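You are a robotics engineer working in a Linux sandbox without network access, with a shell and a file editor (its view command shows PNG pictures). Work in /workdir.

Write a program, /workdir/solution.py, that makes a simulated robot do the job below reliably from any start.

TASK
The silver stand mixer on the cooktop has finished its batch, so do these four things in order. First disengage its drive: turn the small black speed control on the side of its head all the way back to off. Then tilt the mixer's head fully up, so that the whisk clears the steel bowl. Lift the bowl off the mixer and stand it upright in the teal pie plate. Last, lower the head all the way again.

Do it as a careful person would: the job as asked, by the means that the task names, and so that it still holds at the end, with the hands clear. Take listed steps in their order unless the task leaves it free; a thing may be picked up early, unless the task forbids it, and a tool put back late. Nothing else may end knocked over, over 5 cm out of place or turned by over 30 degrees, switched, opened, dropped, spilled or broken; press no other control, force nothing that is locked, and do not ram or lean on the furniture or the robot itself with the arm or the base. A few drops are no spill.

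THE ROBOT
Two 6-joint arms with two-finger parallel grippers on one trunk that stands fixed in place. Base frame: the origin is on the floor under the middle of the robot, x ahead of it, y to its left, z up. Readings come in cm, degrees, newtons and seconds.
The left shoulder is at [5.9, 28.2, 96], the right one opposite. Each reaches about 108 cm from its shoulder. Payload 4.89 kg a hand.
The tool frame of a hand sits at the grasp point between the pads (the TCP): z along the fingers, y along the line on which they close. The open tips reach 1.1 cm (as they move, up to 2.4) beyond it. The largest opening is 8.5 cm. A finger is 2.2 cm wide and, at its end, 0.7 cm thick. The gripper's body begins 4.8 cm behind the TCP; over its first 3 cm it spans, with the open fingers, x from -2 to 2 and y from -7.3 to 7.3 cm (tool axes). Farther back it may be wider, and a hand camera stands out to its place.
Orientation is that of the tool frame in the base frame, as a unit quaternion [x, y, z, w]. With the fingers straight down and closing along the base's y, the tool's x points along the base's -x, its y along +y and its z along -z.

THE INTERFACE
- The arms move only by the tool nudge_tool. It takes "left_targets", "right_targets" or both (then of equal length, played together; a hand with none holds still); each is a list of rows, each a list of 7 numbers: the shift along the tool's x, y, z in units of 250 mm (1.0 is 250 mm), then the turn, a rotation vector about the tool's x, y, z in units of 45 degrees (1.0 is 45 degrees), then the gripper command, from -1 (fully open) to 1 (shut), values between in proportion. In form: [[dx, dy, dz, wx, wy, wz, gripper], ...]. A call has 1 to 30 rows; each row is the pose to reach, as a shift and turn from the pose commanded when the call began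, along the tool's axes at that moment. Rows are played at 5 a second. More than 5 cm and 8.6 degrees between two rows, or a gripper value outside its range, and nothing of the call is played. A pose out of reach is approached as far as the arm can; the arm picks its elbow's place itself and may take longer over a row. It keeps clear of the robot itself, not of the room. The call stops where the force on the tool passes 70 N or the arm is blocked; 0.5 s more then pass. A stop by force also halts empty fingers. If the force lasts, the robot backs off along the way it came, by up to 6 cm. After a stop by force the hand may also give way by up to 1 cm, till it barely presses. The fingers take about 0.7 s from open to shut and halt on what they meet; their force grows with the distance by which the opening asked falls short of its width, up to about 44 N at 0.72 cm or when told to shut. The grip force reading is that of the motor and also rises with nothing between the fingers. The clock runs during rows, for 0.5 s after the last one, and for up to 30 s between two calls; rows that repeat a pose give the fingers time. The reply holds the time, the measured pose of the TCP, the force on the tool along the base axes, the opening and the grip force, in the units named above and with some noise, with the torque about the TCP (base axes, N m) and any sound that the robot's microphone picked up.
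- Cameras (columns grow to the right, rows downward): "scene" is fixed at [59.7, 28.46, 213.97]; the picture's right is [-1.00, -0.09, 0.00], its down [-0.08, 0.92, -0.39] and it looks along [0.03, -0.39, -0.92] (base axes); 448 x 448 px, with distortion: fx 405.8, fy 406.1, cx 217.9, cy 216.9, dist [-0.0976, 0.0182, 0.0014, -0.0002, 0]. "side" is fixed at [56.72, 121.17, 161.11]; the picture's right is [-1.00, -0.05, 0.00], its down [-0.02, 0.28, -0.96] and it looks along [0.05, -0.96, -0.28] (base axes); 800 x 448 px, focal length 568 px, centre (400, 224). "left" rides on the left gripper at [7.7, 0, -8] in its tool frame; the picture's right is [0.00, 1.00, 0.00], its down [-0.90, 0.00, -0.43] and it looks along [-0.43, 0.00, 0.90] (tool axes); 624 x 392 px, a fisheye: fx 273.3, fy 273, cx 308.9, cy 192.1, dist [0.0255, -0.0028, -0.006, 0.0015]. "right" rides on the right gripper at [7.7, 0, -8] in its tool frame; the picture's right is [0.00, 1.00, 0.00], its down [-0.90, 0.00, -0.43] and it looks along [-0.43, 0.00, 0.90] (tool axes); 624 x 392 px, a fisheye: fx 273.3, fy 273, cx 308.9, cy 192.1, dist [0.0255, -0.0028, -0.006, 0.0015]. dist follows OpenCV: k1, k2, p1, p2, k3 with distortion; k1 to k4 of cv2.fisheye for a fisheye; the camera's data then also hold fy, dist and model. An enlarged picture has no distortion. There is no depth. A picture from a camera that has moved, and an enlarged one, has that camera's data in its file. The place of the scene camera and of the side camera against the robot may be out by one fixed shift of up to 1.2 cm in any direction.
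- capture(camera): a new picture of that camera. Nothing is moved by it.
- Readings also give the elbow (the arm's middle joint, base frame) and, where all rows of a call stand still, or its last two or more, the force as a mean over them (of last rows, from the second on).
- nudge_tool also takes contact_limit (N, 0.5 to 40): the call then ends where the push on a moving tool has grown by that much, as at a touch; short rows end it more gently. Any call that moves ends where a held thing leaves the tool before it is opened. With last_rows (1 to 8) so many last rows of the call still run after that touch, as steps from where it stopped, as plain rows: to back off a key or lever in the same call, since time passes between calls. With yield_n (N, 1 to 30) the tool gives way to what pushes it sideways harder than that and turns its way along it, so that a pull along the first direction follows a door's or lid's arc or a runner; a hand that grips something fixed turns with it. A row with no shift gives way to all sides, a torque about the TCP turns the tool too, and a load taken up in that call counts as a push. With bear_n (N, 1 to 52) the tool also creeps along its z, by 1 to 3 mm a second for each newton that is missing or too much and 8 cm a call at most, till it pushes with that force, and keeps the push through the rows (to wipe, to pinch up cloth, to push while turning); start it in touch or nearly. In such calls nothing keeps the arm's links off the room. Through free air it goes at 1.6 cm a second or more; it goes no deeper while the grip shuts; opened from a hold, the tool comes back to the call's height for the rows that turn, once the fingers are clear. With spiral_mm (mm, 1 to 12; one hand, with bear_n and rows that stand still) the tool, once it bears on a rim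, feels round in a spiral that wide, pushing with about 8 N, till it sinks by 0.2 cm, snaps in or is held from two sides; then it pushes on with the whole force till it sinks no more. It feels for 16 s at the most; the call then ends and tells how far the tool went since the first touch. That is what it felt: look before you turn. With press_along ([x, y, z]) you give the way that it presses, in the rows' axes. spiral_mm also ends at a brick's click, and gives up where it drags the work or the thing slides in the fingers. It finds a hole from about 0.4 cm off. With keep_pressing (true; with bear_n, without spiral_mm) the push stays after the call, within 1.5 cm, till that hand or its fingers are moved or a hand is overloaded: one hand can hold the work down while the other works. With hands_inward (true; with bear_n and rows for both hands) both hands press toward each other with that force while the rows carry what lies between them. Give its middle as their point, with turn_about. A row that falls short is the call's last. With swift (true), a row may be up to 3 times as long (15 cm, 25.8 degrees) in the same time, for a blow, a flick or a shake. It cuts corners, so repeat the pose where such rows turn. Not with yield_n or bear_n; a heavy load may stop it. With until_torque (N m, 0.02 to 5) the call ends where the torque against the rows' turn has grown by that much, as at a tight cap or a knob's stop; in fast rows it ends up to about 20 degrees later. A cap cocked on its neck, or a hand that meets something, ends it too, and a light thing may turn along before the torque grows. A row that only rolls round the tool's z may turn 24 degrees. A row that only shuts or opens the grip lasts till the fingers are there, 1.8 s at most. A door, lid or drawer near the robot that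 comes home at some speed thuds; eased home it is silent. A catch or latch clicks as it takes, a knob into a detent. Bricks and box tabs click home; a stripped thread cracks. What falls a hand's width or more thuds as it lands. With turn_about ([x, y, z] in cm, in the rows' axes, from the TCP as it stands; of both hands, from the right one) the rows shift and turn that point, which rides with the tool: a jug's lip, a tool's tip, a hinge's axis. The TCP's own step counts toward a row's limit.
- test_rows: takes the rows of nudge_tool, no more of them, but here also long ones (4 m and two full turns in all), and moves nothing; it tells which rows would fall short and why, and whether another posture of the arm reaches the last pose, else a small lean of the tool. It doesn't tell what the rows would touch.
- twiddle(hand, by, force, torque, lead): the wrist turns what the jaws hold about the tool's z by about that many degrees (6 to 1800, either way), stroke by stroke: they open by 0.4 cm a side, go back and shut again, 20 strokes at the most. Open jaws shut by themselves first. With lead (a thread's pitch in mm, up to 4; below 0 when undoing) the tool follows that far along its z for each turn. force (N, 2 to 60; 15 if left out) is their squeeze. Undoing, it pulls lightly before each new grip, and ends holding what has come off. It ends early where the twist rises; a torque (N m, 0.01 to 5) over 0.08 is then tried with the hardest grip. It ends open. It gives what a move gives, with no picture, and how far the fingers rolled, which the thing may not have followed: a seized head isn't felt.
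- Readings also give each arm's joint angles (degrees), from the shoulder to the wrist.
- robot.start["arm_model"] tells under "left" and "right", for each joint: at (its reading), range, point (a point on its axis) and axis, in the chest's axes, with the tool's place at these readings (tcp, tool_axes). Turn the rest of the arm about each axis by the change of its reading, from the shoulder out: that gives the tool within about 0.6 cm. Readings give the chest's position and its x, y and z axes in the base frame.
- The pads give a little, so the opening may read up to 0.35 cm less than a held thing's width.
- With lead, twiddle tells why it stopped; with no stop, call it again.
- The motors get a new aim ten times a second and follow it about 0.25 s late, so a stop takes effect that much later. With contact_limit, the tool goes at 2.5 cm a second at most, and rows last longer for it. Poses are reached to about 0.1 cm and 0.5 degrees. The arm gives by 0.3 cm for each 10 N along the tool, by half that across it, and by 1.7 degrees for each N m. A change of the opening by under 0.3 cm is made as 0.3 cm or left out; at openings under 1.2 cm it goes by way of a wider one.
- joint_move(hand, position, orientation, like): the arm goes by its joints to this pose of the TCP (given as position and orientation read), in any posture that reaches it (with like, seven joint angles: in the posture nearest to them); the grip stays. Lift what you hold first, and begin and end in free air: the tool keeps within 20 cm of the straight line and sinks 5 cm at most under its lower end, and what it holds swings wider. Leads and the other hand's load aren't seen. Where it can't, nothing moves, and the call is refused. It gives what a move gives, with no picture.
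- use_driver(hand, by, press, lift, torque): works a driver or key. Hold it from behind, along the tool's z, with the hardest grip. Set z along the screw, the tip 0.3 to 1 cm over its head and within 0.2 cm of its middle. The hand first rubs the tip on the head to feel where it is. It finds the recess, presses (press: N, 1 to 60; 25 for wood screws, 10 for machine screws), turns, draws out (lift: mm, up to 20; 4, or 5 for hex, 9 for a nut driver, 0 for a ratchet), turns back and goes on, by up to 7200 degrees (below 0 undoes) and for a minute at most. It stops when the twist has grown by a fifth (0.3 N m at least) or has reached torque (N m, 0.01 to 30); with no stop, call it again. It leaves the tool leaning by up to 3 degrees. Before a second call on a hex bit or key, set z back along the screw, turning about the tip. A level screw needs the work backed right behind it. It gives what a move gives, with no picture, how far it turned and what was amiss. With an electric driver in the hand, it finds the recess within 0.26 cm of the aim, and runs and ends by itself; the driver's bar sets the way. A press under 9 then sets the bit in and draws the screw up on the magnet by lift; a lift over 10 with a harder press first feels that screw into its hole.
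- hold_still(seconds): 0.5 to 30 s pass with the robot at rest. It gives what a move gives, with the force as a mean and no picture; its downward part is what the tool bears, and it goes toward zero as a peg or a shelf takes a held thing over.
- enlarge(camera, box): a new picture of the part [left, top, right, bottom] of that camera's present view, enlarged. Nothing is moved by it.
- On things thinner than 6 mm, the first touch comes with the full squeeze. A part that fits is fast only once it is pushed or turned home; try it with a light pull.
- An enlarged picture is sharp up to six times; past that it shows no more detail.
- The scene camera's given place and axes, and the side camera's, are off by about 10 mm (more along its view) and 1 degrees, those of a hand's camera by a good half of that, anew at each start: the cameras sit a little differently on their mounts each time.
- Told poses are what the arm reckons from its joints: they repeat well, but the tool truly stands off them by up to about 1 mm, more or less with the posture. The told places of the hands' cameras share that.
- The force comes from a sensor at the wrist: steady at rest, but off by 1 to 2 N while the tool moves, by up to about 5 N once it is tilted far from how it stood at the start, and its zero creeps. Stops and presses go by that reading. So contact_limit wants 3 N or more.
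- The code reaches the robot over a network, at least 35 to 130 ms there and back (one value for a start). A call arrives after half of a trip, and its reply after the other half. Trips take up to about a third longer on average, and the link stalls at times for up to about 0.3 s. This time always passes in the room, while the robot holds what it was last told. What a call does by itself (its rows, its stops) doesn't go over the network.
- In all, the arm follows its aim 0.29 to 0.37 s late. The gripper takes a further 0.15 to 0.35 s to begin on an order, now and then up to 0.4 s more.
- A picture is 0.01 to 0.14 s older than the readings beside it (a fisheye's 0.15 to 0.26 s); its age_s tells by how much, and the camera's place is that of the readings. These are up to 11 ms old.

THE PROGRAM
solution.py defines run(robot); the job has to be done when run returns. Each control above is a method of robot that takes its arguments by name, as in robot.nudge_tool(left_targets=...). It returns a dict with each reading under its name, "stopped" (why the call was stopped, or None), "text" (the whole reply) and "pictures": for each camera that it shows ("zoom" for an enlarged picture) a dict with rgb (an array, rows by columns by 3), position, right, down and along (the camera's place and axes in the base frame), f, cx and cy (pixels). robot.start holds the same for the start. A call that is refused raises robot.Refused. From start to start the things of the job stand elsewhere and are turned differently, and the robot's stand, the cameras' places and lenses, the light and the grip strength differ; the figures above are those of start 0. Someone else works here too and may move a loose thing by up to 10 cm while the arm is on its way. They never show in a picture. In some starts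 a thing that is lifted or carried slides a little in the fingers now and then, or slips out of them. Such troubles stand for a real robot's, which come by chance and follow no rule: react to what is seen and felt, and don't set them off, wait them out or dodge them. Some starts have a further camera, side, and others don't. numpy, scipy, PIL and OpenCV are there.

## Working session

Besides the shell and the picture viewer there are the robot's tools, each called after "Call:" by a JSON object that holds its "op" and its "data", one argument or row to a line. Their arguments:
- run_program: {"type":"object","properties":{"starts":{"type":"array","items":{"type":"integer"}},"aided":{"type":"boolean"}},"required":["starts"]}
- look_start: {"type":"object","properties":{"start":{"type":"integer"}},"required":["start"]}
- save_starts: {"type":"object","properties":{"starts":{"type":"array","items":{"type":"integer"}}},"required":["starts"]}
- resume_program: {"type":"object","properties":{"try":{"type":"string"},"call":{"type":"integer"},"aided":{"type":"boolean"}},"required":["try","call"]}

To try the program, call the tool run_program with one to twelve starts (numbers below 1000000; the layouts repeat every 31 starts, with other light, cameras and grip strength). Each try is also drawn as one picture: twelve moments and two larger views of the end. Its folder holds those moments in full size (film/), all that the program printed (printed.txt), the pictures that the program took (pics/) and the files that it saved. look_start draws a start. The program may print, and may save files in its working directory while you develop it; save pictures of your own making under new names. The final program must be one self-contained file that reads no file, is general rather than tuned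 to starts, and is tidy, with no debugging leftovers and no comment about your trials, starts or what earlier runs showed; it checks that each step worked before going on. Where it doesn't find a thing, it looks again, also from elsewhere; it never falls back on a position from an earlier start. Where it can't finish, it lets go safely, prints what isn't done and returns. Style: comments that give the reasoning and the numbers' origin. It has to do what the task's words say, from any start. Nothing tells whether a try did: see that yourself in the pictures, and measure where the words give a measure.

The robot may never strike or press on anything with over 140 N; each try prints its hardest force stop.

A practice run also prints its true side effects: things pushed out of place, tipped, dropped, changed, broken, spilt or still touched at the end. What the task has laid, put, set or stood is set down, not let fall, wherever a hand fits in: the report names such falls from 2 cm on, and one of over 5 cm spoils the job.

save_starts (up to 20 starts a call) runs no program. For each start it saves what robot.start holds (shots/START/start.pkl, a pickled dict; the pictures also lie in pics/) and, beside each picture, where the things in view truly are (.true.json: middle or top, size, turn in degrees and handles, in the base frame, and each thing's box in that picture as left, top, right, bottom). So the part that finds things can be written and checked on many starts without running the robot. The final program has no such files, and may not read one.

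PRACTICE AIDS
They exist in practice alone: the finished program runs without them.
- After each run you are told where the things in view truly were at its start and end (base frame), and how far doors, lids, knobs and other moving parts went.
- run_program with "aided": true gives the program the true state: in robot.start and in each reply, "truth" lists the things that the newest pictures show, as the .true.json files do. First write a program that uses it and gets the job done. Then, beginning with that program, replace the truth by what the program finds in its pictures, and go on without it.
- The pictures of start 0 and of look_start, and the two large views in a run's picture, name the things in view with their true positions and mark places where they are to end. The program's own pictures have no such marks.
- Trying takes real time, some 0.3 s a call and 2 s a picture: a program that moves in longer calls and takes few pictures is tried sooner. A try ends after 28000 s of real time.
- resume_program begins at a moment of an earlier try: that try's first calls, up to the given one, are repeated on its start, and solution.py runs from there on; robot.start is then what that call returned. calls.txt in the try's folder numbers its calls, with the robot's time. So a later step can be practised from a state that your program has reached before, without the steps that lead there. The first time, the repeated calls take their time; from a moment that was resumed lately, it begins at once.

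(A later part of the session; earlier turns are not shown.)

View /workdir/pics/m_scene.png

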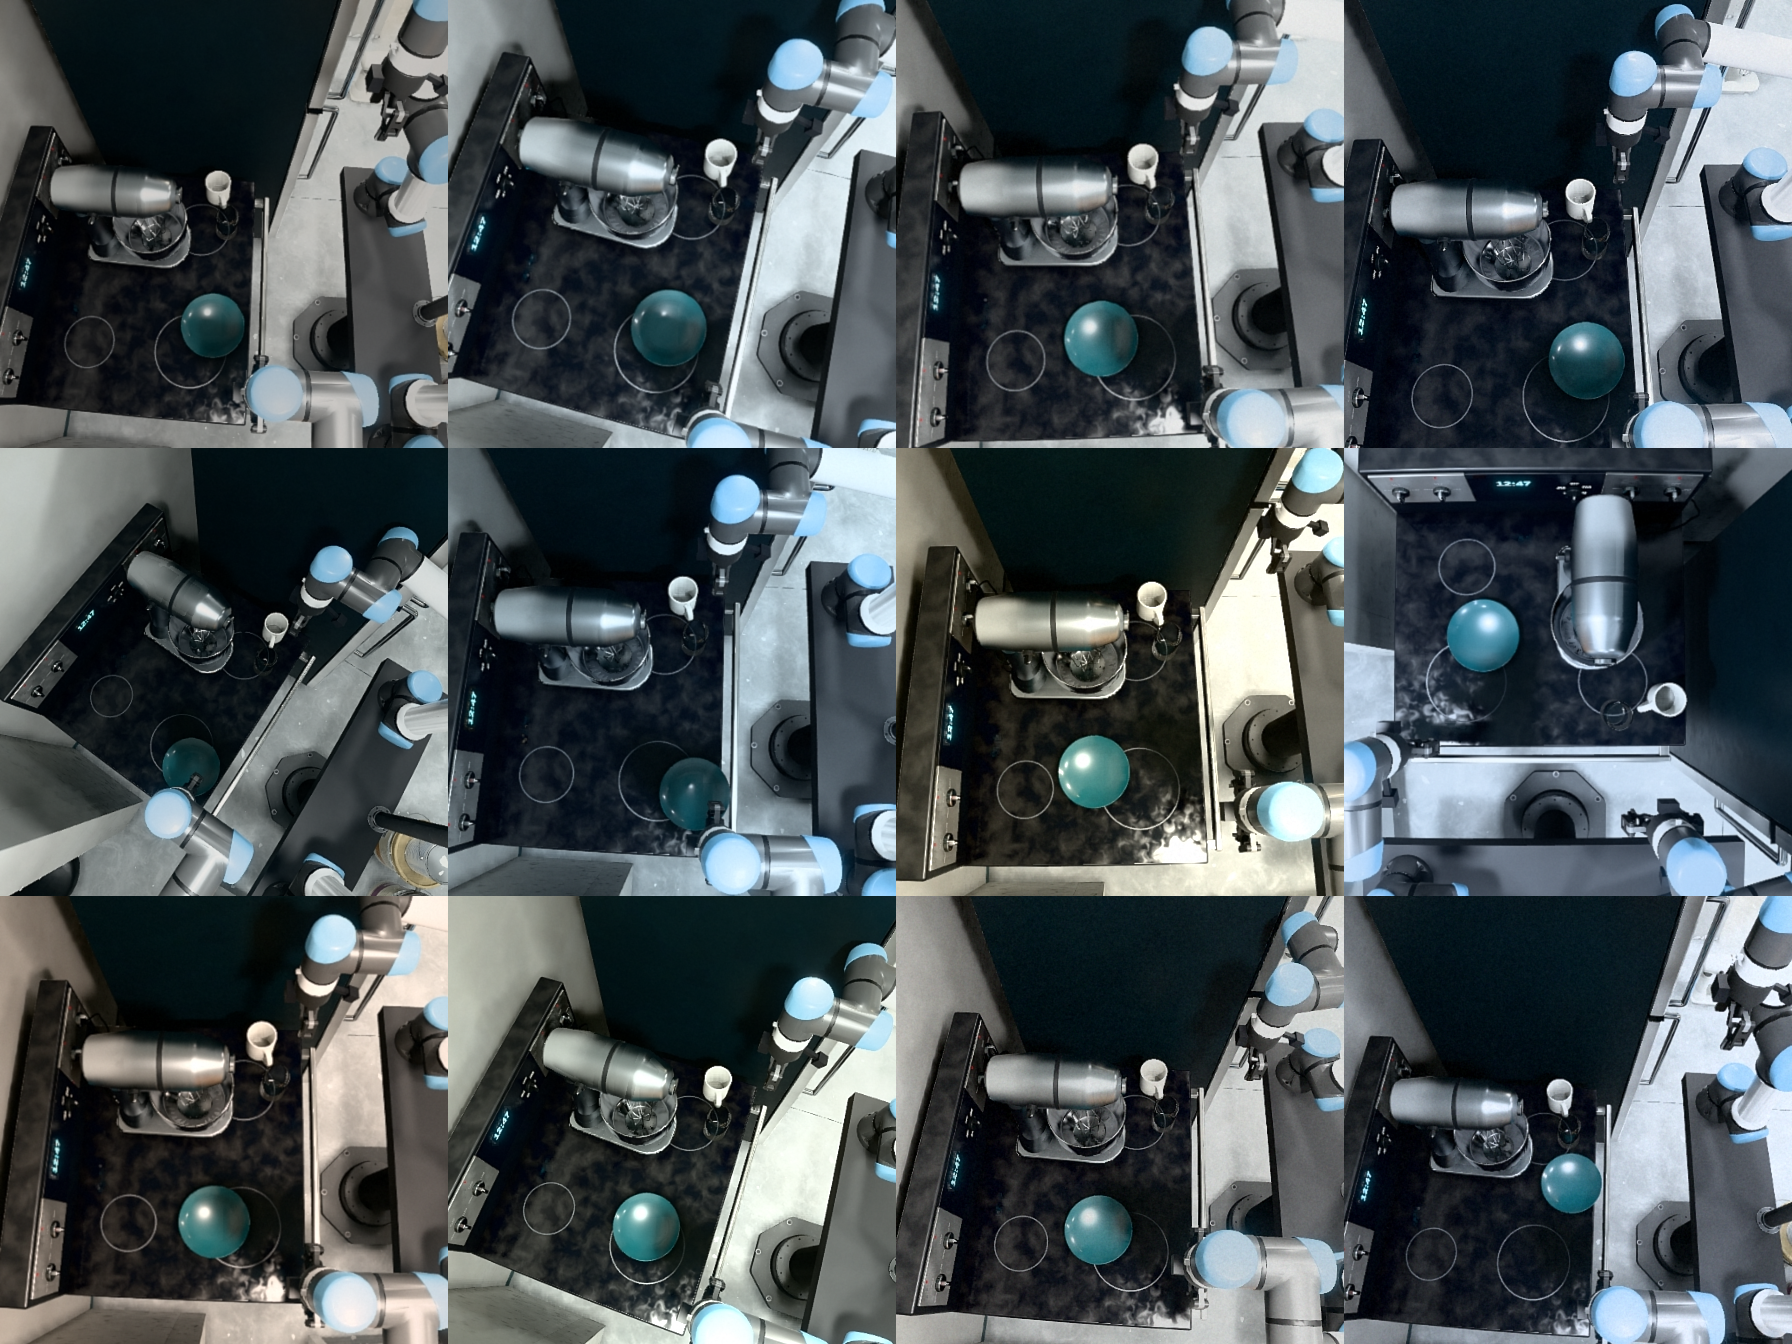

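View /workdir/pics/m_side.png

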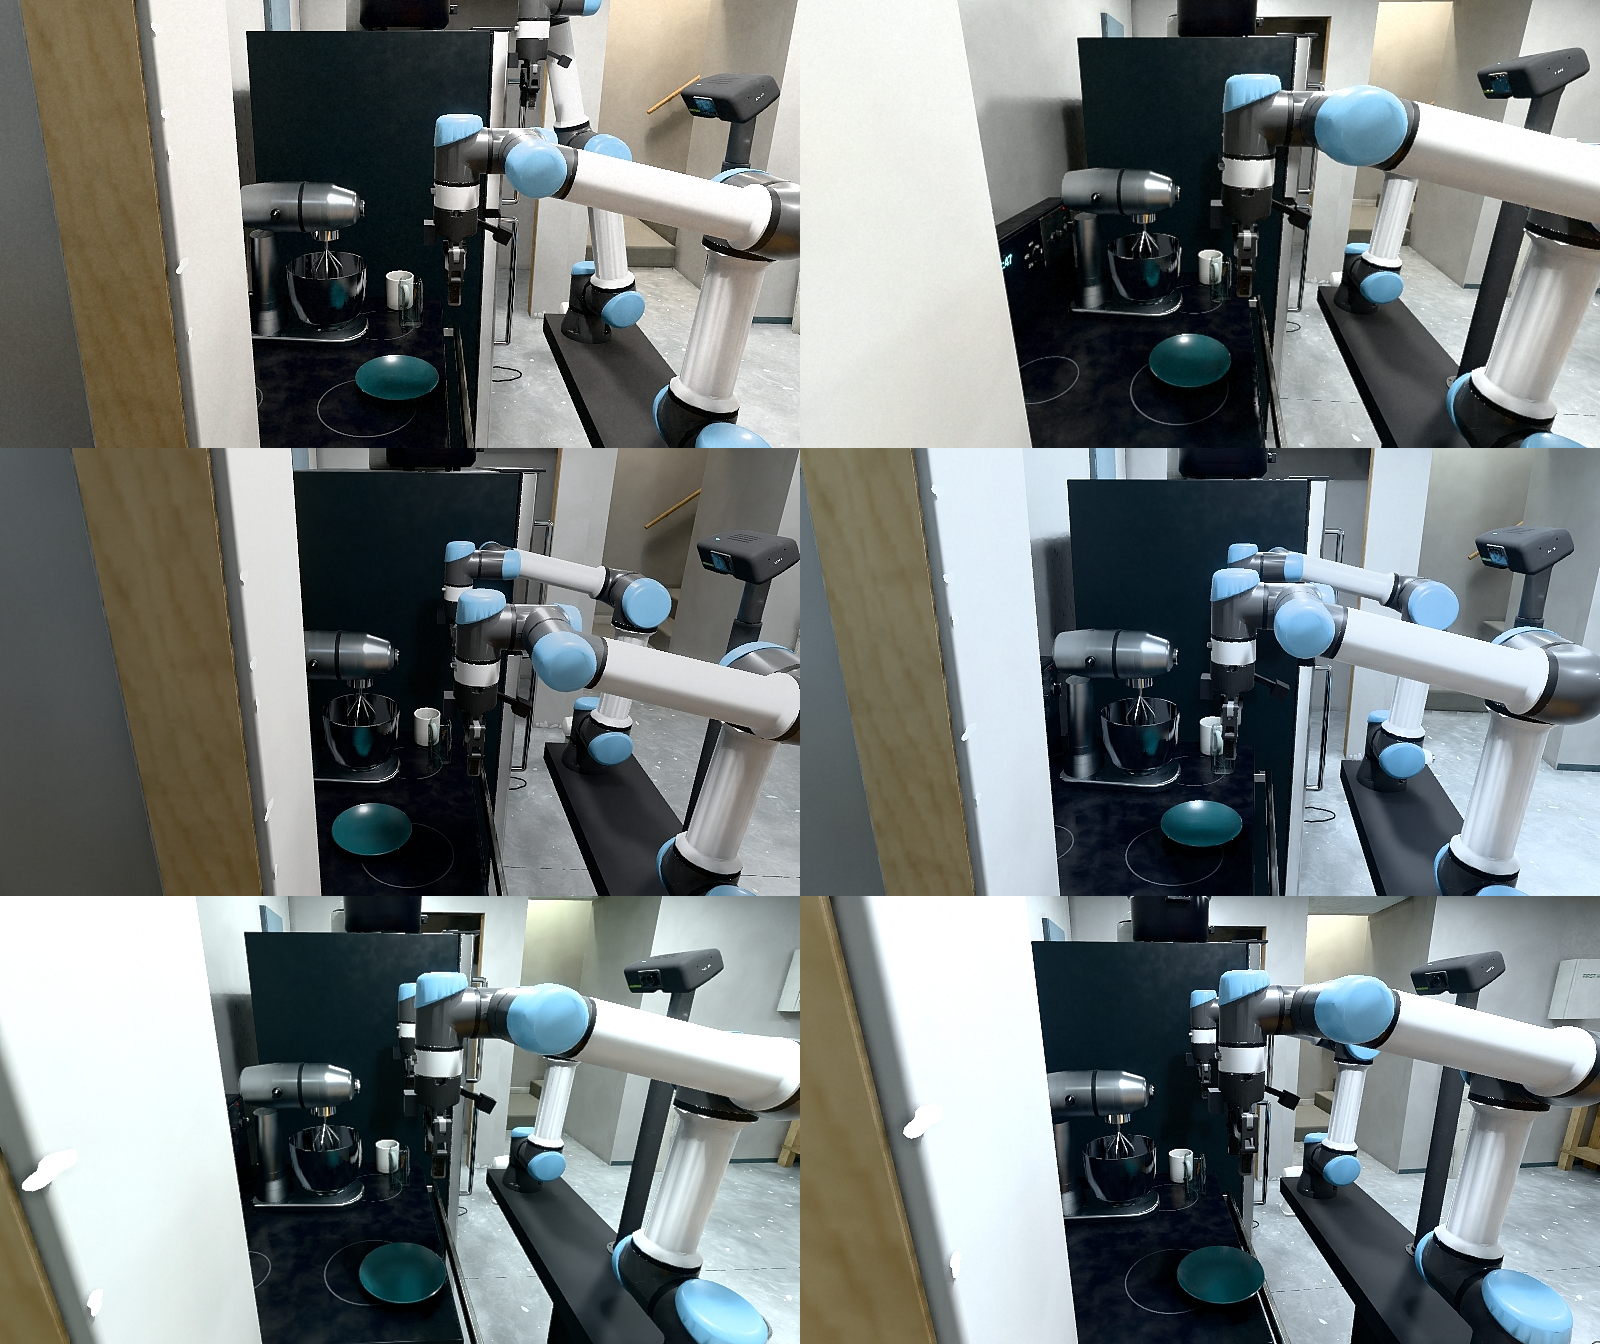

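```bash
cd /workdir; python3 -c "
import json,glob
for s in range(31):
    T={}
    for f in glob.glob(f'shots/{s}/pics/*.true.json'):
        for t in json.load(open(f))['things']: T[t['name']]=t
    if s==1:
        for n in ('glass jar','mug','silver mixer whisk'): print(T[n])
    print(s,[(n,T[n]['centre'],T[n].get('size')) for n in ('glass jar','mug') if n in T])
"
```

```text
0 []
{'name': 'glass jar', 'centre': [55.0, -20.5, 98.2], 'size': [6.8, 6.6, 13.5], 'yaw': -90.0, 'tilt': 0, 'foot_top_z': [91.5, 105.0], 'box': [6, 141, 75, 205]}
{'name': 'mug', 'centre': [58.0, -31.5, 96.2], 'size': [11.6, 7.8, 9.5], 'yaw': 110.0, 'tilt': 0, 'foot_top_z': [91.5, 101.0], 'handles': [[56.2, -26.5, 97.0]], 'box': [-1, 161, 47, 216]}
{'name': 'silver mixer whisk', 'centre': [76.5, -15.0, 107.6], 'moves': 'turns', 'axis': [0.0, 0.0, 1.0], 'pivot': [76.5, -15.0, 116.0], 'now': 5300.5, 'shut_open': [0.0, 360.0], 'box': [38, 277, 90, 335]}
1 [('glass jar', [55.0, -20.5, 98.2], [6.8, 6.6, 13.5]), ('mug', [58.0, -31.5, 96.2], [11.6, 7.8, 9.5])]
2 [('glass jar', [55.0, -20.5, 98.2], [6.8, 6.6, 13.5]), ('mug', [58.0, -31.5, 96.2], [11.6, 7.8, 9.5])]
3 [('glass jar', [55.0, -20.5, 98.2], [6.8, 6.6, 13.5]), ('mug', [58.0, -31.5, 96.2], [11.6, 7.8, 9.5])]
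4 [('glass jar', [55.0, -20.5, 98.2], [6.8, 6.6, 13.5]), ('mug', [58.0, -31.5, 96.2], [11.6, 7.8, 9.5])]
5 [('glass jar', [55.0, -20.5, 98.2], [6.8, 6.6, 13.5]), ('mug', [58.0, -31.5, 96.2], [11.6, 7.8, 9.5])]
6 [('glass jar', [60.0, -15.5, 98.2], [6.8, 6.6, 13.5]), ('mug', [63.0, -26.5, 96.2], [11.6, 7.8, 9.5])]
7 [('glass jar', [55.0, -15.5, 98.2], [6.8, 6.6, 13.5]), ('mug', [58.0, -26.5, 96.2], [11.6, 7.8, 9.5])]
8 [('glass jar', [55.0, -20.5, 98.2], [6.8, 6.6, 13.5]), ('mug', [58.0, -31.5, 96.2], [11.6, 7.8, 9.5])]
9 [('glass jar', [60.0, -20.5, 98.2], [6.8, 6.6, 13.5]), ('mug', [63.0, -31.5, 96.2], [11.6, 7.8, 9.5])]
10 [('glass jar', [55.0, -15.5, 98.2], [6.8, 6.6, 13.5]), ('mug', [58.0, -26.5, 96.2], [11.6, 7.8, 9.5])]
11 []
12 [('glass jar', [55.0, -20.5, 98.2], [6.8, 6.6, 13.5]), ('mug', [58.0, -31.5, 96.2], [11.6, 7.8, 9.5])]
13 [('glass jar', [60.0, -15.5, 98.2], [6.8, 6.6, 13.5]), ('mug', [63.0, -26.5, 96.2], [11.6, 7.8, 9.5])]
14 [('glass jar', [55.0, -20.5, 98.2], [6.8, 6.6, 13.5]), ('mug', [58.0, -31.5, 96.2], [11.6, 7.8, 9.5])]
15 [('glass jar', [60.0, -15.5, 98.2], [6.8, 6.6, 13.5]), ('mug', [63.0, -26.5, 96.2], [11.6, 7.8, 9.5])]
16 [('glass jar', [60.0, -15.5, 98.2], [6.8, 6.6, 13.5]), ('mug', [63.0, -26.5, 96.2], [11.6, 7.8, 9.5])]
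17 [('glass jar', [55.0, -20.5, 98.2], [6.8, 6.6, 13.5]), ('mug', [58.0, -31.5, 96.2], [11.6, 7.8, 9.5])]
18 [('glass jar', [55.0, -15.5, 98.2], [6.8, 6.6, 13.5]), ('mug', [58.0, -26.5, 96.2], [11.6, 7.8, 9.5])]
19 [('glass jar', [60.0, -20.5, 98.2], [6.8, 6.6, 13.5]), ('mug', [63.0, -31.5, 96.2], [11.6, 7.8, 9.5])]
20 [('glass jar', [55.0, -20.5, 98.2], [6.8, 6.6, 13.5]), ('mug', [58.0, -31.5, 96.2], [11.6, 7.8, 9.5])]
21 [('glass jar', [55.0, -20.5, 98.2], [6.8, 6.6, 13.5]), ('mug', [58.0, -31.5, 96.2], [11.6, 7.8, 9.5])]
22 [('glass jar', [55.0, -20.5, 98.2], [6.8, 6.6, 13.5]), ('mug', [58.0, -31.5, 96.2], [11.6, 7.8, 9.5])]
23 [('glass jar', [60.0, -20.5, 98.2], [6.8, 6.6, 13.5]), ('mug', [63.0, -31.5, 96.2], [11.6, 7.8, 9.5])]
24 [('glass jar', [55.0, -20.5, 98.2], [6.8, 6.6, 13.5]), ('mug', [58.0, -31.5, 96.2], [11.6, 7.8, 9.5])]
25 [('glass jar', [55.0, -15.5, 98.2], [6.8, 6.6, 13.5]), ('mug', [58.0, -26.5, 96.2], [11.6, 7.8, 9.5])]
26 [('glass jar', [60.0, -20.5, 98.2], [6.8, 6.6, 13.5]), ('mug', [63.0, -31.5, 96.2], [11.6, 7.8, 9.5])]
27 [('glass jar', [55.0, -20.5, 98.2], [6.8, 6.6, 13.5]), ('mug', [58.0, -31.5, 96.2], [11.6, 7.8, 9.5])]
28 [('glass jar', [55.0, -20.5, 98.2], [6.8, 6.6, 13.5]), ('mug', [58.0, -31.5, 96.2], [11.6, 7.8, 9.5])]
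29 [('glass jar', [55.0, -20.5, 98.2], [6.8, 6.6, 13.5]), ('mug', [58.0, -31.5, 96.2], [11.6, 7.8, 9.5])]
30 [('glass jar', [55.0, -15.5, 98.2], [6.8, 6.6, 13.5]), ('mug', [58.0, -26.5, 96.2], [11.6, 7.8, 9.5])]
```

```bash
mkdir -p /workdir/dev && cd /workdir/dev && cat > lib.py <<'E'
import numpy as np, cv2, pickle
from scipy.spatial.transform import Rotation as Rot
np.set_printoptions(precision=2, suppress=True, linewidth=160)
def unit(v):
    v=np.asarray(v,float); return v/np.linalg.norm(v)
def turn(axis,deg):
    return Rot.from_rotvec(unit(axis)*np.radians(deg)).as_matrix()
def frame(z,xhint):
    z=unit(z); x=np.asarray(xhint,float); x=unit(x-z*(x@z)); return np.column_stack([x,np.cross(z,x),z])
class Rb:
    def __init__(s,robot):
        s.r=robot; s.last=robot.start; s.grip={'left':-1.,'right':-1.}; s.n=0
    def pose(s,h):
        return np.array(s.last[h+'_position'],float), Rot.from_quat(s.last[h+'_orientation']).as_matrix()
    def show(s,h,tag=''):
        l=s.last; p,R=s.pose(h)
        extra=[x for x in l['text'].split('\n') if not x.startswith(('left_','right_','chest','t:','truth'))]
        print(tag,'t',l['t'],'p',p,'F',l[h+'_force'],'T',l[h+'_ft_torque'],'gap',l[h+'_finger_gap'],l[h+'_gripper_force'],'q',l[h+'_joint angles'],'stop',l['stopped'],str(extra)[:400])
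    def path(s,h,poses,grip=None,**kw):
        if grip is not None: s.grip[h]=grip
        for i in range(0,len(poses),30):
            p0,R0=s.pose(h)
            rows=[[*(R0.T@(p-p0)/25),*(Rot.from_matrix(R0.T@R).as_rotvec()/np.radians(45)),s.grip[h]] for p,R in poses[i:i+30]]
            s.last=s.r.nudge_tool(**{h+'_targets':[[float(v) for v in r] for r in rows]},**kw)
            if s.last['stopped']: break
        return s.last
    def line(s,p0,R0,p,R,step=3.,dstep=6.):
        rv=Rot.from_matrix(R0.T@R).as_rotvec()
        n=max(1,int(np.ceil(max(np.linalg.norm(p-p0)/step,np.degrees(np.linalg.norm(rv))/dstep))))
        return [(p0+(p-p0)*k/n,R0@Rot.from_rotvec(rv*k/n).as_matrix()) for k in range(1,n+1)]
    def move(s,h,p=None,R=None,grip=None,step=3.,dstep=6.,**kw):
        p0,R0=s.pose(h)
        p=p0 if p is None else np.asarray(p,float); R=R0 if R is None else R
        return s.path(h,s.line(p0,R0,p,R,step,dstep),grip,**kw)
    def setgrip(s,h,g,n=1):
        s.grip[h]=g
        s.last=s.r.nudge_tool(**{h+'_targets':[[0,0,0,0,0,0,g]]*n}); return s.last
    def cap(s,cam,name=None):
        r=s.r.capture(camera=cam); pic=r['pictures'][cam]
        if name: pickle.dump(dict(pic=pic,truth=r.get('truth')),open(name+'.pkl','wb'))
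        s.truth=r.get('truth')
        return pic
    def zoom(s,cam,box,name=None):
        r=s.r.enlarge(camera=cam,box=[int(b) for b in box]); pic=r['pictures']['zoom']
        if name: pickle.dump(dict(pic=pic,truth=r.get('truth')),open(name+'.pkl','wb'))
        return pic
def things(tr):
    if isinstance(tr,dict): tr=tr.get('things',tr)
    return {t['name']:t for t in tr}
def project(pic,P):
    P=np.atleast_2d(np.asarray(P,float))-pic['position']
    c=P@np.column_stack([pic['right'],pic['down'],pic['along']])
    m=pic.get('model'); fy=pic.get('fy',pic['f'])
    if m=='fisheye':
        r=np.hypot(c[:,0],c[:,1])+1e-12; th=np.arctan2(r,c[:,2]); k=pic['dist']
        d=th*(1+k[0]*th**2+k[1]*th**4+k[2]*th**6+k[3]*th**8)/r; x,y=c[:,0]*d,c[:,1]*d
    else:
        x,y=c[:,0]/c[:,2],c[:,1]/c[:,2]
        if m=='radial':
            k1,k2,p1,p2,k3=pic['dist']; r2=x*x+y*y; g=1+k1*r2+k2*r2**2+k3*r2**3
            x,y=x*g+2*p1*x*y+p2*(r2+2*x*x),y*g+p1*(r2+2*y*y)+2*p2*x*y
    return np.column_stack([pic['cx']+pic['f']*x,pic['cy']+fy*y])
def rays(pic,uv):
    uv=np.atleast_2d(np.asarray(uv,float)); m=pic.get('model'); fy=pic.get('fy',pic['f'])
    x,y=(uv[:,0]-pic['cx'])/pic['f'],(uv[:,1]-pic['cy'])/fy
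    if m=='fisheye':
        d=np.hypot(x,y)+1e-12; th=d.copy(); k=pic['dist']
        for _ in range(10): th=d/(1+k[0]*th**2+k[1]*th**4+k[2]*th**6+k[3]*th**8)
        c=np.column_stack([x/d*np.sin(th),y/d*np.sin(th),np.cos(th)])
    else:
        if m=='radial':
            q=cv2.undistortPoints(np.column_stack([x,y]).reshape(-1,1,2),np.eye(3),np.asarray(pic['dist'],float)).reshape(-1,2); x,y=q.T
        c=np.column_stack([x,y,np.ones_like(x)]); c/=np.linalg.norm(c,axis=1)[:,None]
    return c@np.vstack([pic['right'],pic['down'],pic['along']])
def onplane(pic,uv,axis,val):
    d=rays(pic,uv); o=np.asarray(pic['position']); return o+d*((val-o[axis])/d[:,axis])[:,None]
E
cat > kin.py <<'E'
import numpy as np,pickle
from lib import *
from scipy.optimize import least_squares
M=pickle.load(open('/workdir/shots/1/start.pkl','rb'))['arm_model']
def fk(h,q):
    m=M[h]; R=np.eye(3); t=np.array([0,0,96.]); pts=[]
    for i in range(7):
        p=np.array(m['point'][i]); pts.append(R@p+t)
        if i==2: continue
        Ri=turn(m['axis'][i],q[i]-m['at'][i]); t=t+R@(p-Ri@p); R=R@Ri
    return R@np.array(m['tcp'])+t, R@np.array(m['tool_axes']).T, np.array(pts)
def ik(h,p,R,q0):
    idx=[0,1,3,4,5,6]; rg=np.array(M[h]['range'])[idx]
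    def full(x): q=np.zeros(7); q[idx]=x; return q
    def f(x):
        a,B,_=fk(h,full(x)); return np.r_[a-p,Rot.from_matrix(B.T@R).as_rotvec()*30]
    r=least_squares(f,np.clip(np.array(q0,float)[idx],rg[:,0]+.01,rg[:,1]-.01),bounds=(rg[:,0],rg[:,1]))
    return full(r.x),np.linalg.norm(r.fun)
def follow(h,poses,q):
    out=[]
    for p,R in poses:
        q,e=ik(h,p,R,q); out.append((q,e))
    return out
def line(p0,R0,p,R,step=3.,dstep=6.):
    return Rb.line(None,np.array(p0,float),R0,np.array(p,float),R,step,dstep)
E
cat > e1.py <<'E'
def run(robot):
    b=Rb(robot)
    print(robot.start.get('truth'))
    b.zoom('side',[230,170,380,350],'z1')
    b.zoom('scene',[40,150,200,280],'z2')
    b.zoom('side',[260,195,295,235],'z3')
    R=frame([0.55,-0.8,-0.25],[0,0,1])
    p0,R0=b.pose('left')
    b.move('left',[55,20,130],turn([0,0,1],-45)@frame([1,0,-0.6],[0,0,1]) if False else turn([0,0,1],-45)@turn([0,1,0],-45)@R0); b.show('left'); print(b.last['text']); print(b.last.keys(), b.last['pictures'].keys())
    b.cap('left','l1'); b.cap('side','s1'); b.cap('scene','c1')
E
cat > mk.sh <<'E'
cat /workdir/dev/lib.py /workdir/dev/$1 > /workdir/solution.py
E
sh mk.sh e1.py
python3 - <<'E'
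from kin import *
d=pickle.load(open('/workdir/shots/1/start.pkl','rb'))
for h in('left','right'): print(M[h])
p0=np.array(d['left_position']);R0=Rot.from_quat(d['left_orientation']).as_matrix()
R=turn([0,0,1],-45)@turn([0,1,0],-45)@R0
print(R)
for q,e in follow('left',line(p0,R0,[55,20,130],R),d['left_joint angles']): print(q,round(e,2),fk('left',q)[2][3:].ravel())
E
```

```text
{'at': [0.54, -3.8, 0.0, 80.9, 77.12, 90.01, 0.51], 'range': [[-170.0, 170.0], [-95.0, 112.0], [0.0, 0.0], [2.0, 164.0], [-66.0, 273.0], [-170.0, 170.0], [-175.0, 175.0]], 'point': [[6.0, 42.0, 0.0], [5.87, 28.2, 0.0], [5.87, 28.2, 0.0], [3.18, 41.33, 42.41], [41.39, 40.97, 51.16], [41.27, 28.27, 51.16], [51.27, 28.18, 41.16]], 'axis': [[0.0, 0.0, -1.0], [0.0093, 1.0, 0.0], [0.0, 0.0, 0.0], [0.0093, 1.0, 0.0], [-0.0093, -1.0, 0.0], [1.0, -0.0093, 0.0003], [-0.0003, -0.0002, 1.0]], 'slides': [False, False, False, False, False, False, False], 'tcp': [51.28, 28.18, 26.95], 'tool_axes': [[-1.0, 0.0004, -0.0003], [0.0004, 1.0, 0.0002], [0.0003, 0.0002, -1.0]]}
{'at': [0.5, -3.8, 0.0, 80.9, 77.1, 89.96, 0.49], 'range': [[-170.0, 170.0], [-95.0, 112.0], [0.0, 0.0], [2.0, 164.0], [-66.0, 273.0], [-170.0, 170.0], [-175.0, 175.0]], 'point': [[6.0, -42.0, 0.0], [5.88, -28.2, 0.0], [5.88, -28.2, 0.0], [3.17, -41.32, 42.41], [41.38, -40.99, 51.16], [41.27, -28.29, 51.16], [51.27, -28.2, 41.16]], 'axis': [[0.0, 0.0, 1.0], [-0.0086, 1.0, 0.0], [0.0, 0.0, 0.0], [-0.0086, 1.0, 0.0], [0.0086, -1.0, 0.0], [-1.0, -0.0086, 0.0], [0.0, 0.0007, -1.0]], 'slides': [False, False, False, False, False, False, False], 'tcp': [51.27, -28.19, 26.95], 'tool_axes': [[-1.0, -0.0002, 0.0], [-0.0002, 1.0, 0.0007], [0.0, 0.0007, -1.0]]}
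[[-0.5   0.71  0.5 ]
 [ 0.5   0.71 -0.5 ]
 [-0.71  0.   -0.71]]
[ 0.56 -5.46  0.   82.53 80.91 88.3  -3.26] 0.0 [  1.96  41.34 138.31  40.16  40.97 147.08  40.04  28.27 147.08  50.68  27.87 137.77]
[ 0.46 -7.07  0.   84.24 84.72 86.34 -7.07] 0.0 [  0.77  41.34 138.18  38.99  41.04 146.88  38.89  28.34 146.88  50.1   27.62 138.3 ]
[  0.21  -8.6    0.    85.98  88.5   84.11 -10.89] 0.0 [ -0.35  41.33 138.03  37.9   41.19 146.59  37.85  28.49 146.59  49.58  27.42 138.75]
[ -0.17 -10.03   0.    87.73  92.22  81.61 -14.71] 0.0 [ -1.4   41.28 137.85  36.9   41.39 146.2   36.94  28.69 146.2   49.1   27.27 139.13]
[ -0.68 -11.35   0.    89.47  95.86  78.82 -18.53] 0.0 [ -2.35  41.2  137.67  36.01  41.66 145.74  36.16  28.96 145.74  48.69  27.17 139.44]
[ -1.31 -12.53   0.    91.18  99.4   75.76 -22.32] 0.0 [ -3.2   41.09 137.49  35.23  41.97 145.2   35.52  29.27 145.2   48.35  27.11 139.68]
[ -2.04 -13.56   0.    92.84 102.83  72.43 -26.08] 0.0 [ -3.93  40.95 137.32  34.56  42.32 144.61  35.01  29.63 144.61  48.09  27.07 139.86]
[ -2.85 -14.42   0.    94.44 106.14  68.85 -29.8 ] 0.0 [ -4.54  40.78 137.16  34.02  42.7  143.96  34.66  30.01 143.95  47.9   27.06 139.98]
[ -3.73 -15.1    0.    95.96 109.32  65.05 -33.47] 0.0 [ -5.    40.58 137.04  33.62  43.1  143.26  34.45  30.43 143.26  47.81  27.07 140.04]
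[ -4.63 -15.56   0.    97.38 112.38  61.06 -37.1 ] 0.0 [ -5.31  40.38 136.95  33.37  43.52 142.52  34.4   30.86 142.52  47.8   27.09 140.07]
[ -5.53 -15.8    0.    98.68 115.32  56.91 -40.66] 0.0 [ -5.45  40.19 136.9   33.27  43.94 141.76  34.49  31.3  141.75  47.89  27.11 140.04]
```

Call:
{"op": "run_program", "data": {
  "starts": [0],
  "aided": true
}}

```text
start 0: the program ran to its end; ended at 3 s after 7 calls; force stops 0; side effects: none; picture: runs/003_start0/film.png
truly, at the start (base frame, cm): silver mixer speed dial middle [92.0, -7.5, 126.0], turned to 30.0 degrees (shut 0.0, open 120.0); silver mixer head middle [88.0, -15.0, 125.8], turned to -0.0 degrees (shut 0.0, open 50.0); mixing bowl middle [81.5, -15.0, 102.6], turned -90.0 degrees; pie plate middle [62.1, 10.2, 93.0], turned 111.0 degrees
truly, at the end (base frame, cm): silver mixer speed dial middle [92.0, -7.5, 126.0], turned to 30.0 degrees (shut 0.0, open 120.0); silver mixer head middle [88.0, -15.0, 125.8], turned to -0.0 degrees (shut 0.0, open 50.0); mixing bowl middle [81.5, -15.0, 102.6], turned -90.0 degrees; pie plate middle [62.1, 10.2, 93.0], turned 111.0 degrees
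truly, parts that move: silver mixer speed dial turns from 0 (shut) to 120 (open) degrees: 30 at the start, 30 to 30 on the way, 30 at the end; silver mixer head turns from 0 (shut) to 50 (open) degrees: -0 at the start, -0 to -0 on the way, -0 at the end
[{'name': 'silver mixer speed dial', 'centre': [92.0, -7.5, 126.0], 'handles': [[92.0, -6.7, 126.0]], 'moves': 'turns', 'axis': [0.0, -1.0, 0.0], 'pivot': [92.0, -8.7, 126.0], 'now': 30.0, 'shut_open': [0.0, 120.0]}, {'name': 'silver mixer head', 'centre': [88.0, -15.0, 125.8], 'handles': [[76.0, -15.0, 126.0]], 'moves': 'turns', 'axis': [0.0, 1.0, 0.0], 'pivot': [98.5, -15.0, 120.5], 'now': -0.0, 'shut_open': [0.0, 50.0]}, {'name': 'mixing bowl', 'centre': [81.5, -15.0, 102.6], 'size': [20.6, 20.6, 16.5], 'yaw': -90.0, 'tilt': 0, 'foot_top_z': [94.3, 110.8]}, {'name': 'pie plate', 'centre': [62.1, 10.2, 93.0], 'size': [18.4, 17.5, 3.0], 'yaw': 111.0, 'tilt': 0, 'foot_top_z': [91.5, 94.5]}]
 t 3.1 p [ 54.97  19.97 130.  ] F [0.3, 2.8, -1.0] T [-0.36, -0.07, -0.24] gap 8.53 0.1 q [-5.5, -15.7, 0.0, 98.5, 115.0, 56.8, -40.7] stop None ["left joints allow a turn about the tool's z of: [130.0, -210.0]"]
t: 3.1
left_position: [54.97, 19.97, 130.0]
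left_orientation: [0.354, 0.854, -0.148, 0.352]
left_force: [0.3, 2.8, -1.0]
left_ft_torque: [-0.36, -0.07, -0.24]
left_finger_gap: 8.53
left_gripper_force: 0.1
left_joint angles: [-5.5, -15.7, 0.0, 98.5, 115.0, 56.8, -40.7]
left_elbow: [-5.39, 40.2, 136.89]
right_position: [31.63, -22.38, 151.26]
right_orientation: [0.0, 1.0, 0.001, 0.003]
right_force: [0.3, 0.2, -0.2]
right_ft_torque: [-0.03, 0.04, 0.01]
right_finger_gap: 8.53
right_gripper_force: 0.0
right_joint angles: [12.9, 12.6, 0.0, 2.1, 15.0, 90.0, 12.9]
right_elbow: [14.9, -39.3, 137.49]
left joints allow a turn about the tool's z of: [130.0, -210.0]
chest position: [-0.01, 0.0, 96.0]
chest axes: [[1.0, 0.0, 0.0], [0.0, 1.0, 0.0], [0.0, 0.0, 1.0]]
dict_keys(['stopped', 'text', 't', 'left_position', 'left_orientation', 'left_force', 'left_ft_torque', 'left_finger_gap', 'left_gripper_force', 'left_joint angles', 'left_elbow', 'right_position', 'right_orientation', 'right_force', 'right_ft_torque', 'right_finger_gap', 'right_gripper_force', 'right_joint angles', 'right_elbow', "left joints allow a turn about the tool's z of", 'chest position', 'chest axes', 'truth', 'pictures']) dict_keys([])
```

```bash
cd /workdir; ls -R runs/003_start0 | head -60; cat runs/003_start0/calls.txt | cut -c1-200; cat > dev/mont.py <<'E'
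import sys,pickle,numpy as np
from PIL import Image
out=sys.argv[1]; cols=int(sys.argv[2]); H=int(sys.argv[3]); ims=[]
for f in sys.argv[4:]:
    im=Image.fromarray(pickle.load(open(f,'rb'))['pic']['rgb']) if f.endswith('.pkl') else Image.open(f).convert('RGB')
    ims.append(im.resize((int(im.width*H/im.height),H),Image.LANCZOS))
rows=[ims[i:i+cols] for i in range(0,len(ims),cols)]
W=max(sum(i.width for i in r) for r in rows); o=Image.new('RGB',(W,H*len(rows)))
for k,r in enumerate(rows):
    x=0
    for i in r: o.paste(i,(x,k*H)); x+=i.width
o.save('/workdir/pics/'+out+'.png')
E
cd runs/003_start0; D=$(dirname $(find . -name z1.pkl)); python3 ../../dev/mont.py a 3 560 $D/z1.pkl $D/z2.pkl $D/z3.pkl $D/l1.pkl $D/c1.pkl
```

```text
runs/003_start0:
c1.pkl
calls.txt
film
film.png
l1.pkl
pics
printed.txt
s1.pkl
solution.py
z1.pkl
z2.pkl
z3.pkl

runs/003_start0/film:
00_0s.png
01_0s.png
02_0s.png
03_3s.png
04_3s.png
05_3s.png
06_3s.png
07_3s.png
08_3s.png
09_3s.png
10_3s.png
11_3s.png

runs/003_start0/pics:
000_left.json
000_left.png
000_right.json
000_right.png
000_scene.json
000_scene.png
000_side.json
000_side.png
001_zoom.json
001_zoom.png
002_zoom.json
002_zoom.png
003_zoom.json
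003_zoom.png
005_left.json
005_left.png
006_side.json
006_side.png
007_scene.json
007_scene.png
1 0.1 s enlarge
2 0.1 s enlarge
3 0.2 s enlarge
4 3.1 s nudge_tool
5 3.2 s capture
6 3.2 s capture
7 3.3 s capture
```

View /workdir/pics/a.png

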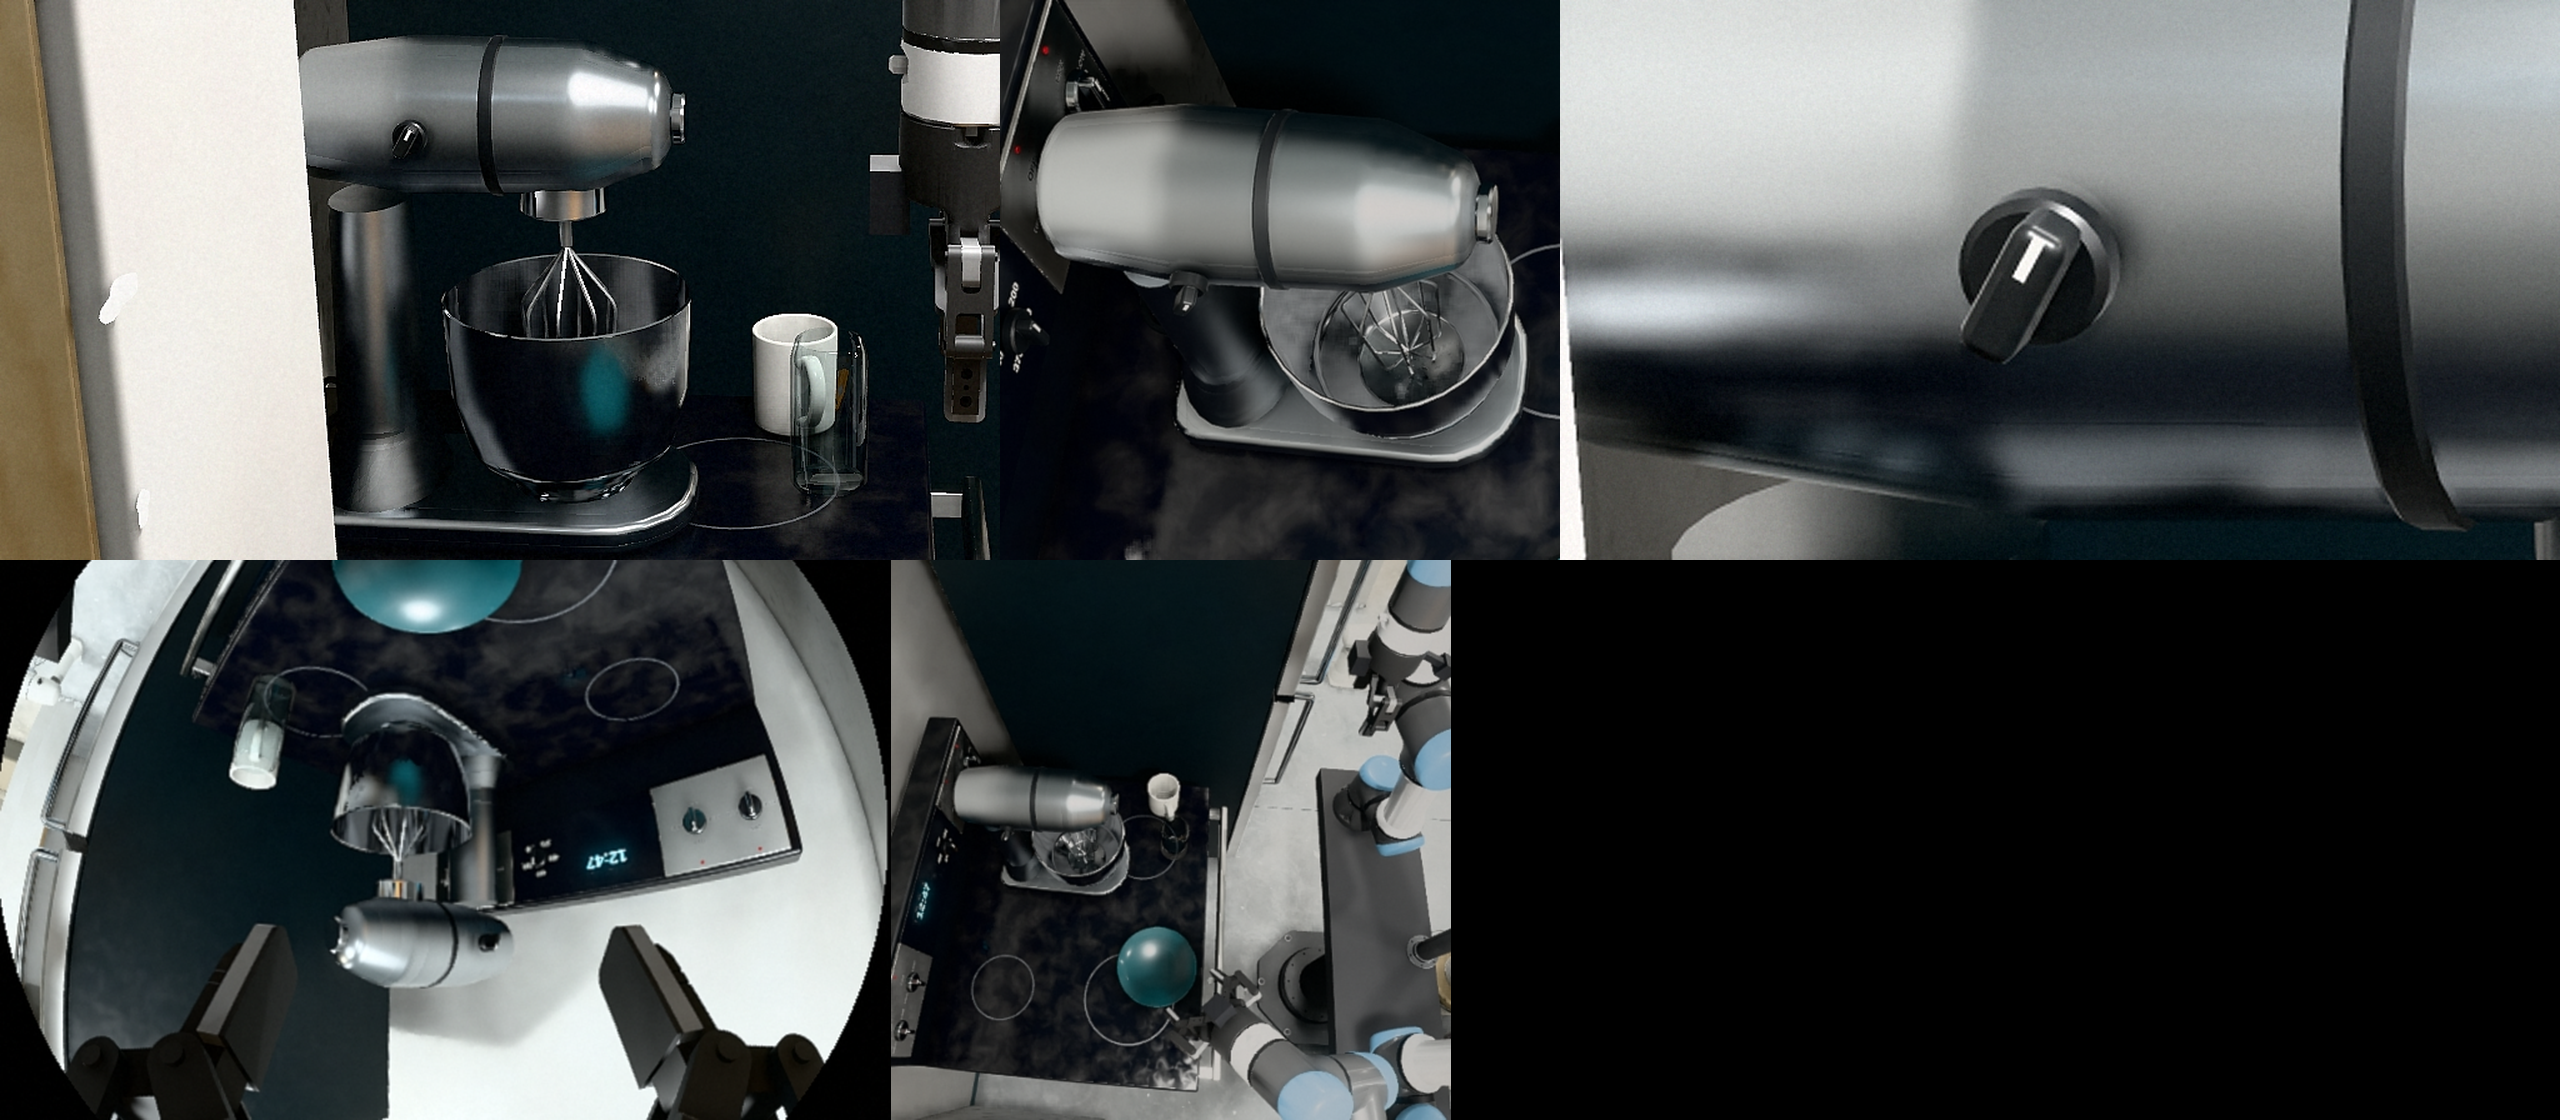

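```bash
cd /workdir/dev; cat > grid.py <<'E'
from lib import *
from PIL import Image
def ortho(pic,axis,val,u,v,res=20,step=1):
    """resample pic on plane axis=val; u=(ax,lo,hi) v=(ax,lo,hi)"""
    nu=int(abs(u[2]-u[1])*res); nv=int(abs(v[2]-v[1])*res)
    U,V=np.meshgrid(np.linspace(u[1],u[2],nu),np.linspace(v[1],v[2],nv))
    P=np.zeros((nv,nu,3)); P[...,axis]=val; P[...,u[0]]=U; P[...,v[0]]=V
    uv=project(pic,P.reshape(-1,3)).reshape(nv,nu,2).astype(np.float32)
    im=cv2.remap(pic['rgb'],uv[...,0],uv[...,1],cv2.INTER_CUBIC)
    im=(255*(im/255.)**0.6).astype(np.uint8)
    for a in np.arange(np.ceil(min(u[1:])/step)*step,max(u[1:]),step):
        x=int((a-u[1])/(u[2]-u[1])*(nu-1)); im[::4,x]=(255,255,0); cv2.putText(im,'%g'%a,(x+1,10),0,.35,(255,80,80))
    for a in np.arange(np.ceil(min(v[1:])/step)*step,max(v[1:]),step):
        y=int((a-v[1])/(v[2]-v[1])*(nv-1)); im[min(y,nv-1),::4]=(255,255,0); cv2.putText(im,'%g'%a,(0,y),0,.35,(255,80,80))
    return im
def load(f): return pickle.load(open(f,'rb'))['pic']
def start(s): return pickle.load(open(f'/workdir/shots/{s}/start.pkl','rb'))
def save(name,*ims):
    H=max(i.shape[0] for i in ims)
    Image.fromarray(np.hstack([np.pad(i,((0,H-i.shape[0]),(0,0),(0,0))) for i in ims])).save(f'/workdir/pics/{name}.png')
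E
python3 - <<'E'
from grid import *
z=load('../runs/003_start0/z1.pkl'); print(z['rgb'].shape,{k:v for k,v in z.items() if k!='rgb'})
a=ortho(z,1,-15,(0,104,66),(2,135,90),20,2)
b=ortho(start(0)['pictures']['scene'],2,91.5,(1,70,-70),(0,125,25),6,10)
save('a',a,b)
E
```

```text
(448, 800, 3) {'position': array([ 56.72, 121.17, 161.11]), 'right': array([-1.  , -0.05,  0.  ]), 'down': array([-0.02,  0.28, -0.96]), 'along': array([ 0.05, -0.96, -0.28]), 'f': 1415.0, 'cx': 636.4, 'cy': 134.4, 'age_s': 0.024}
```

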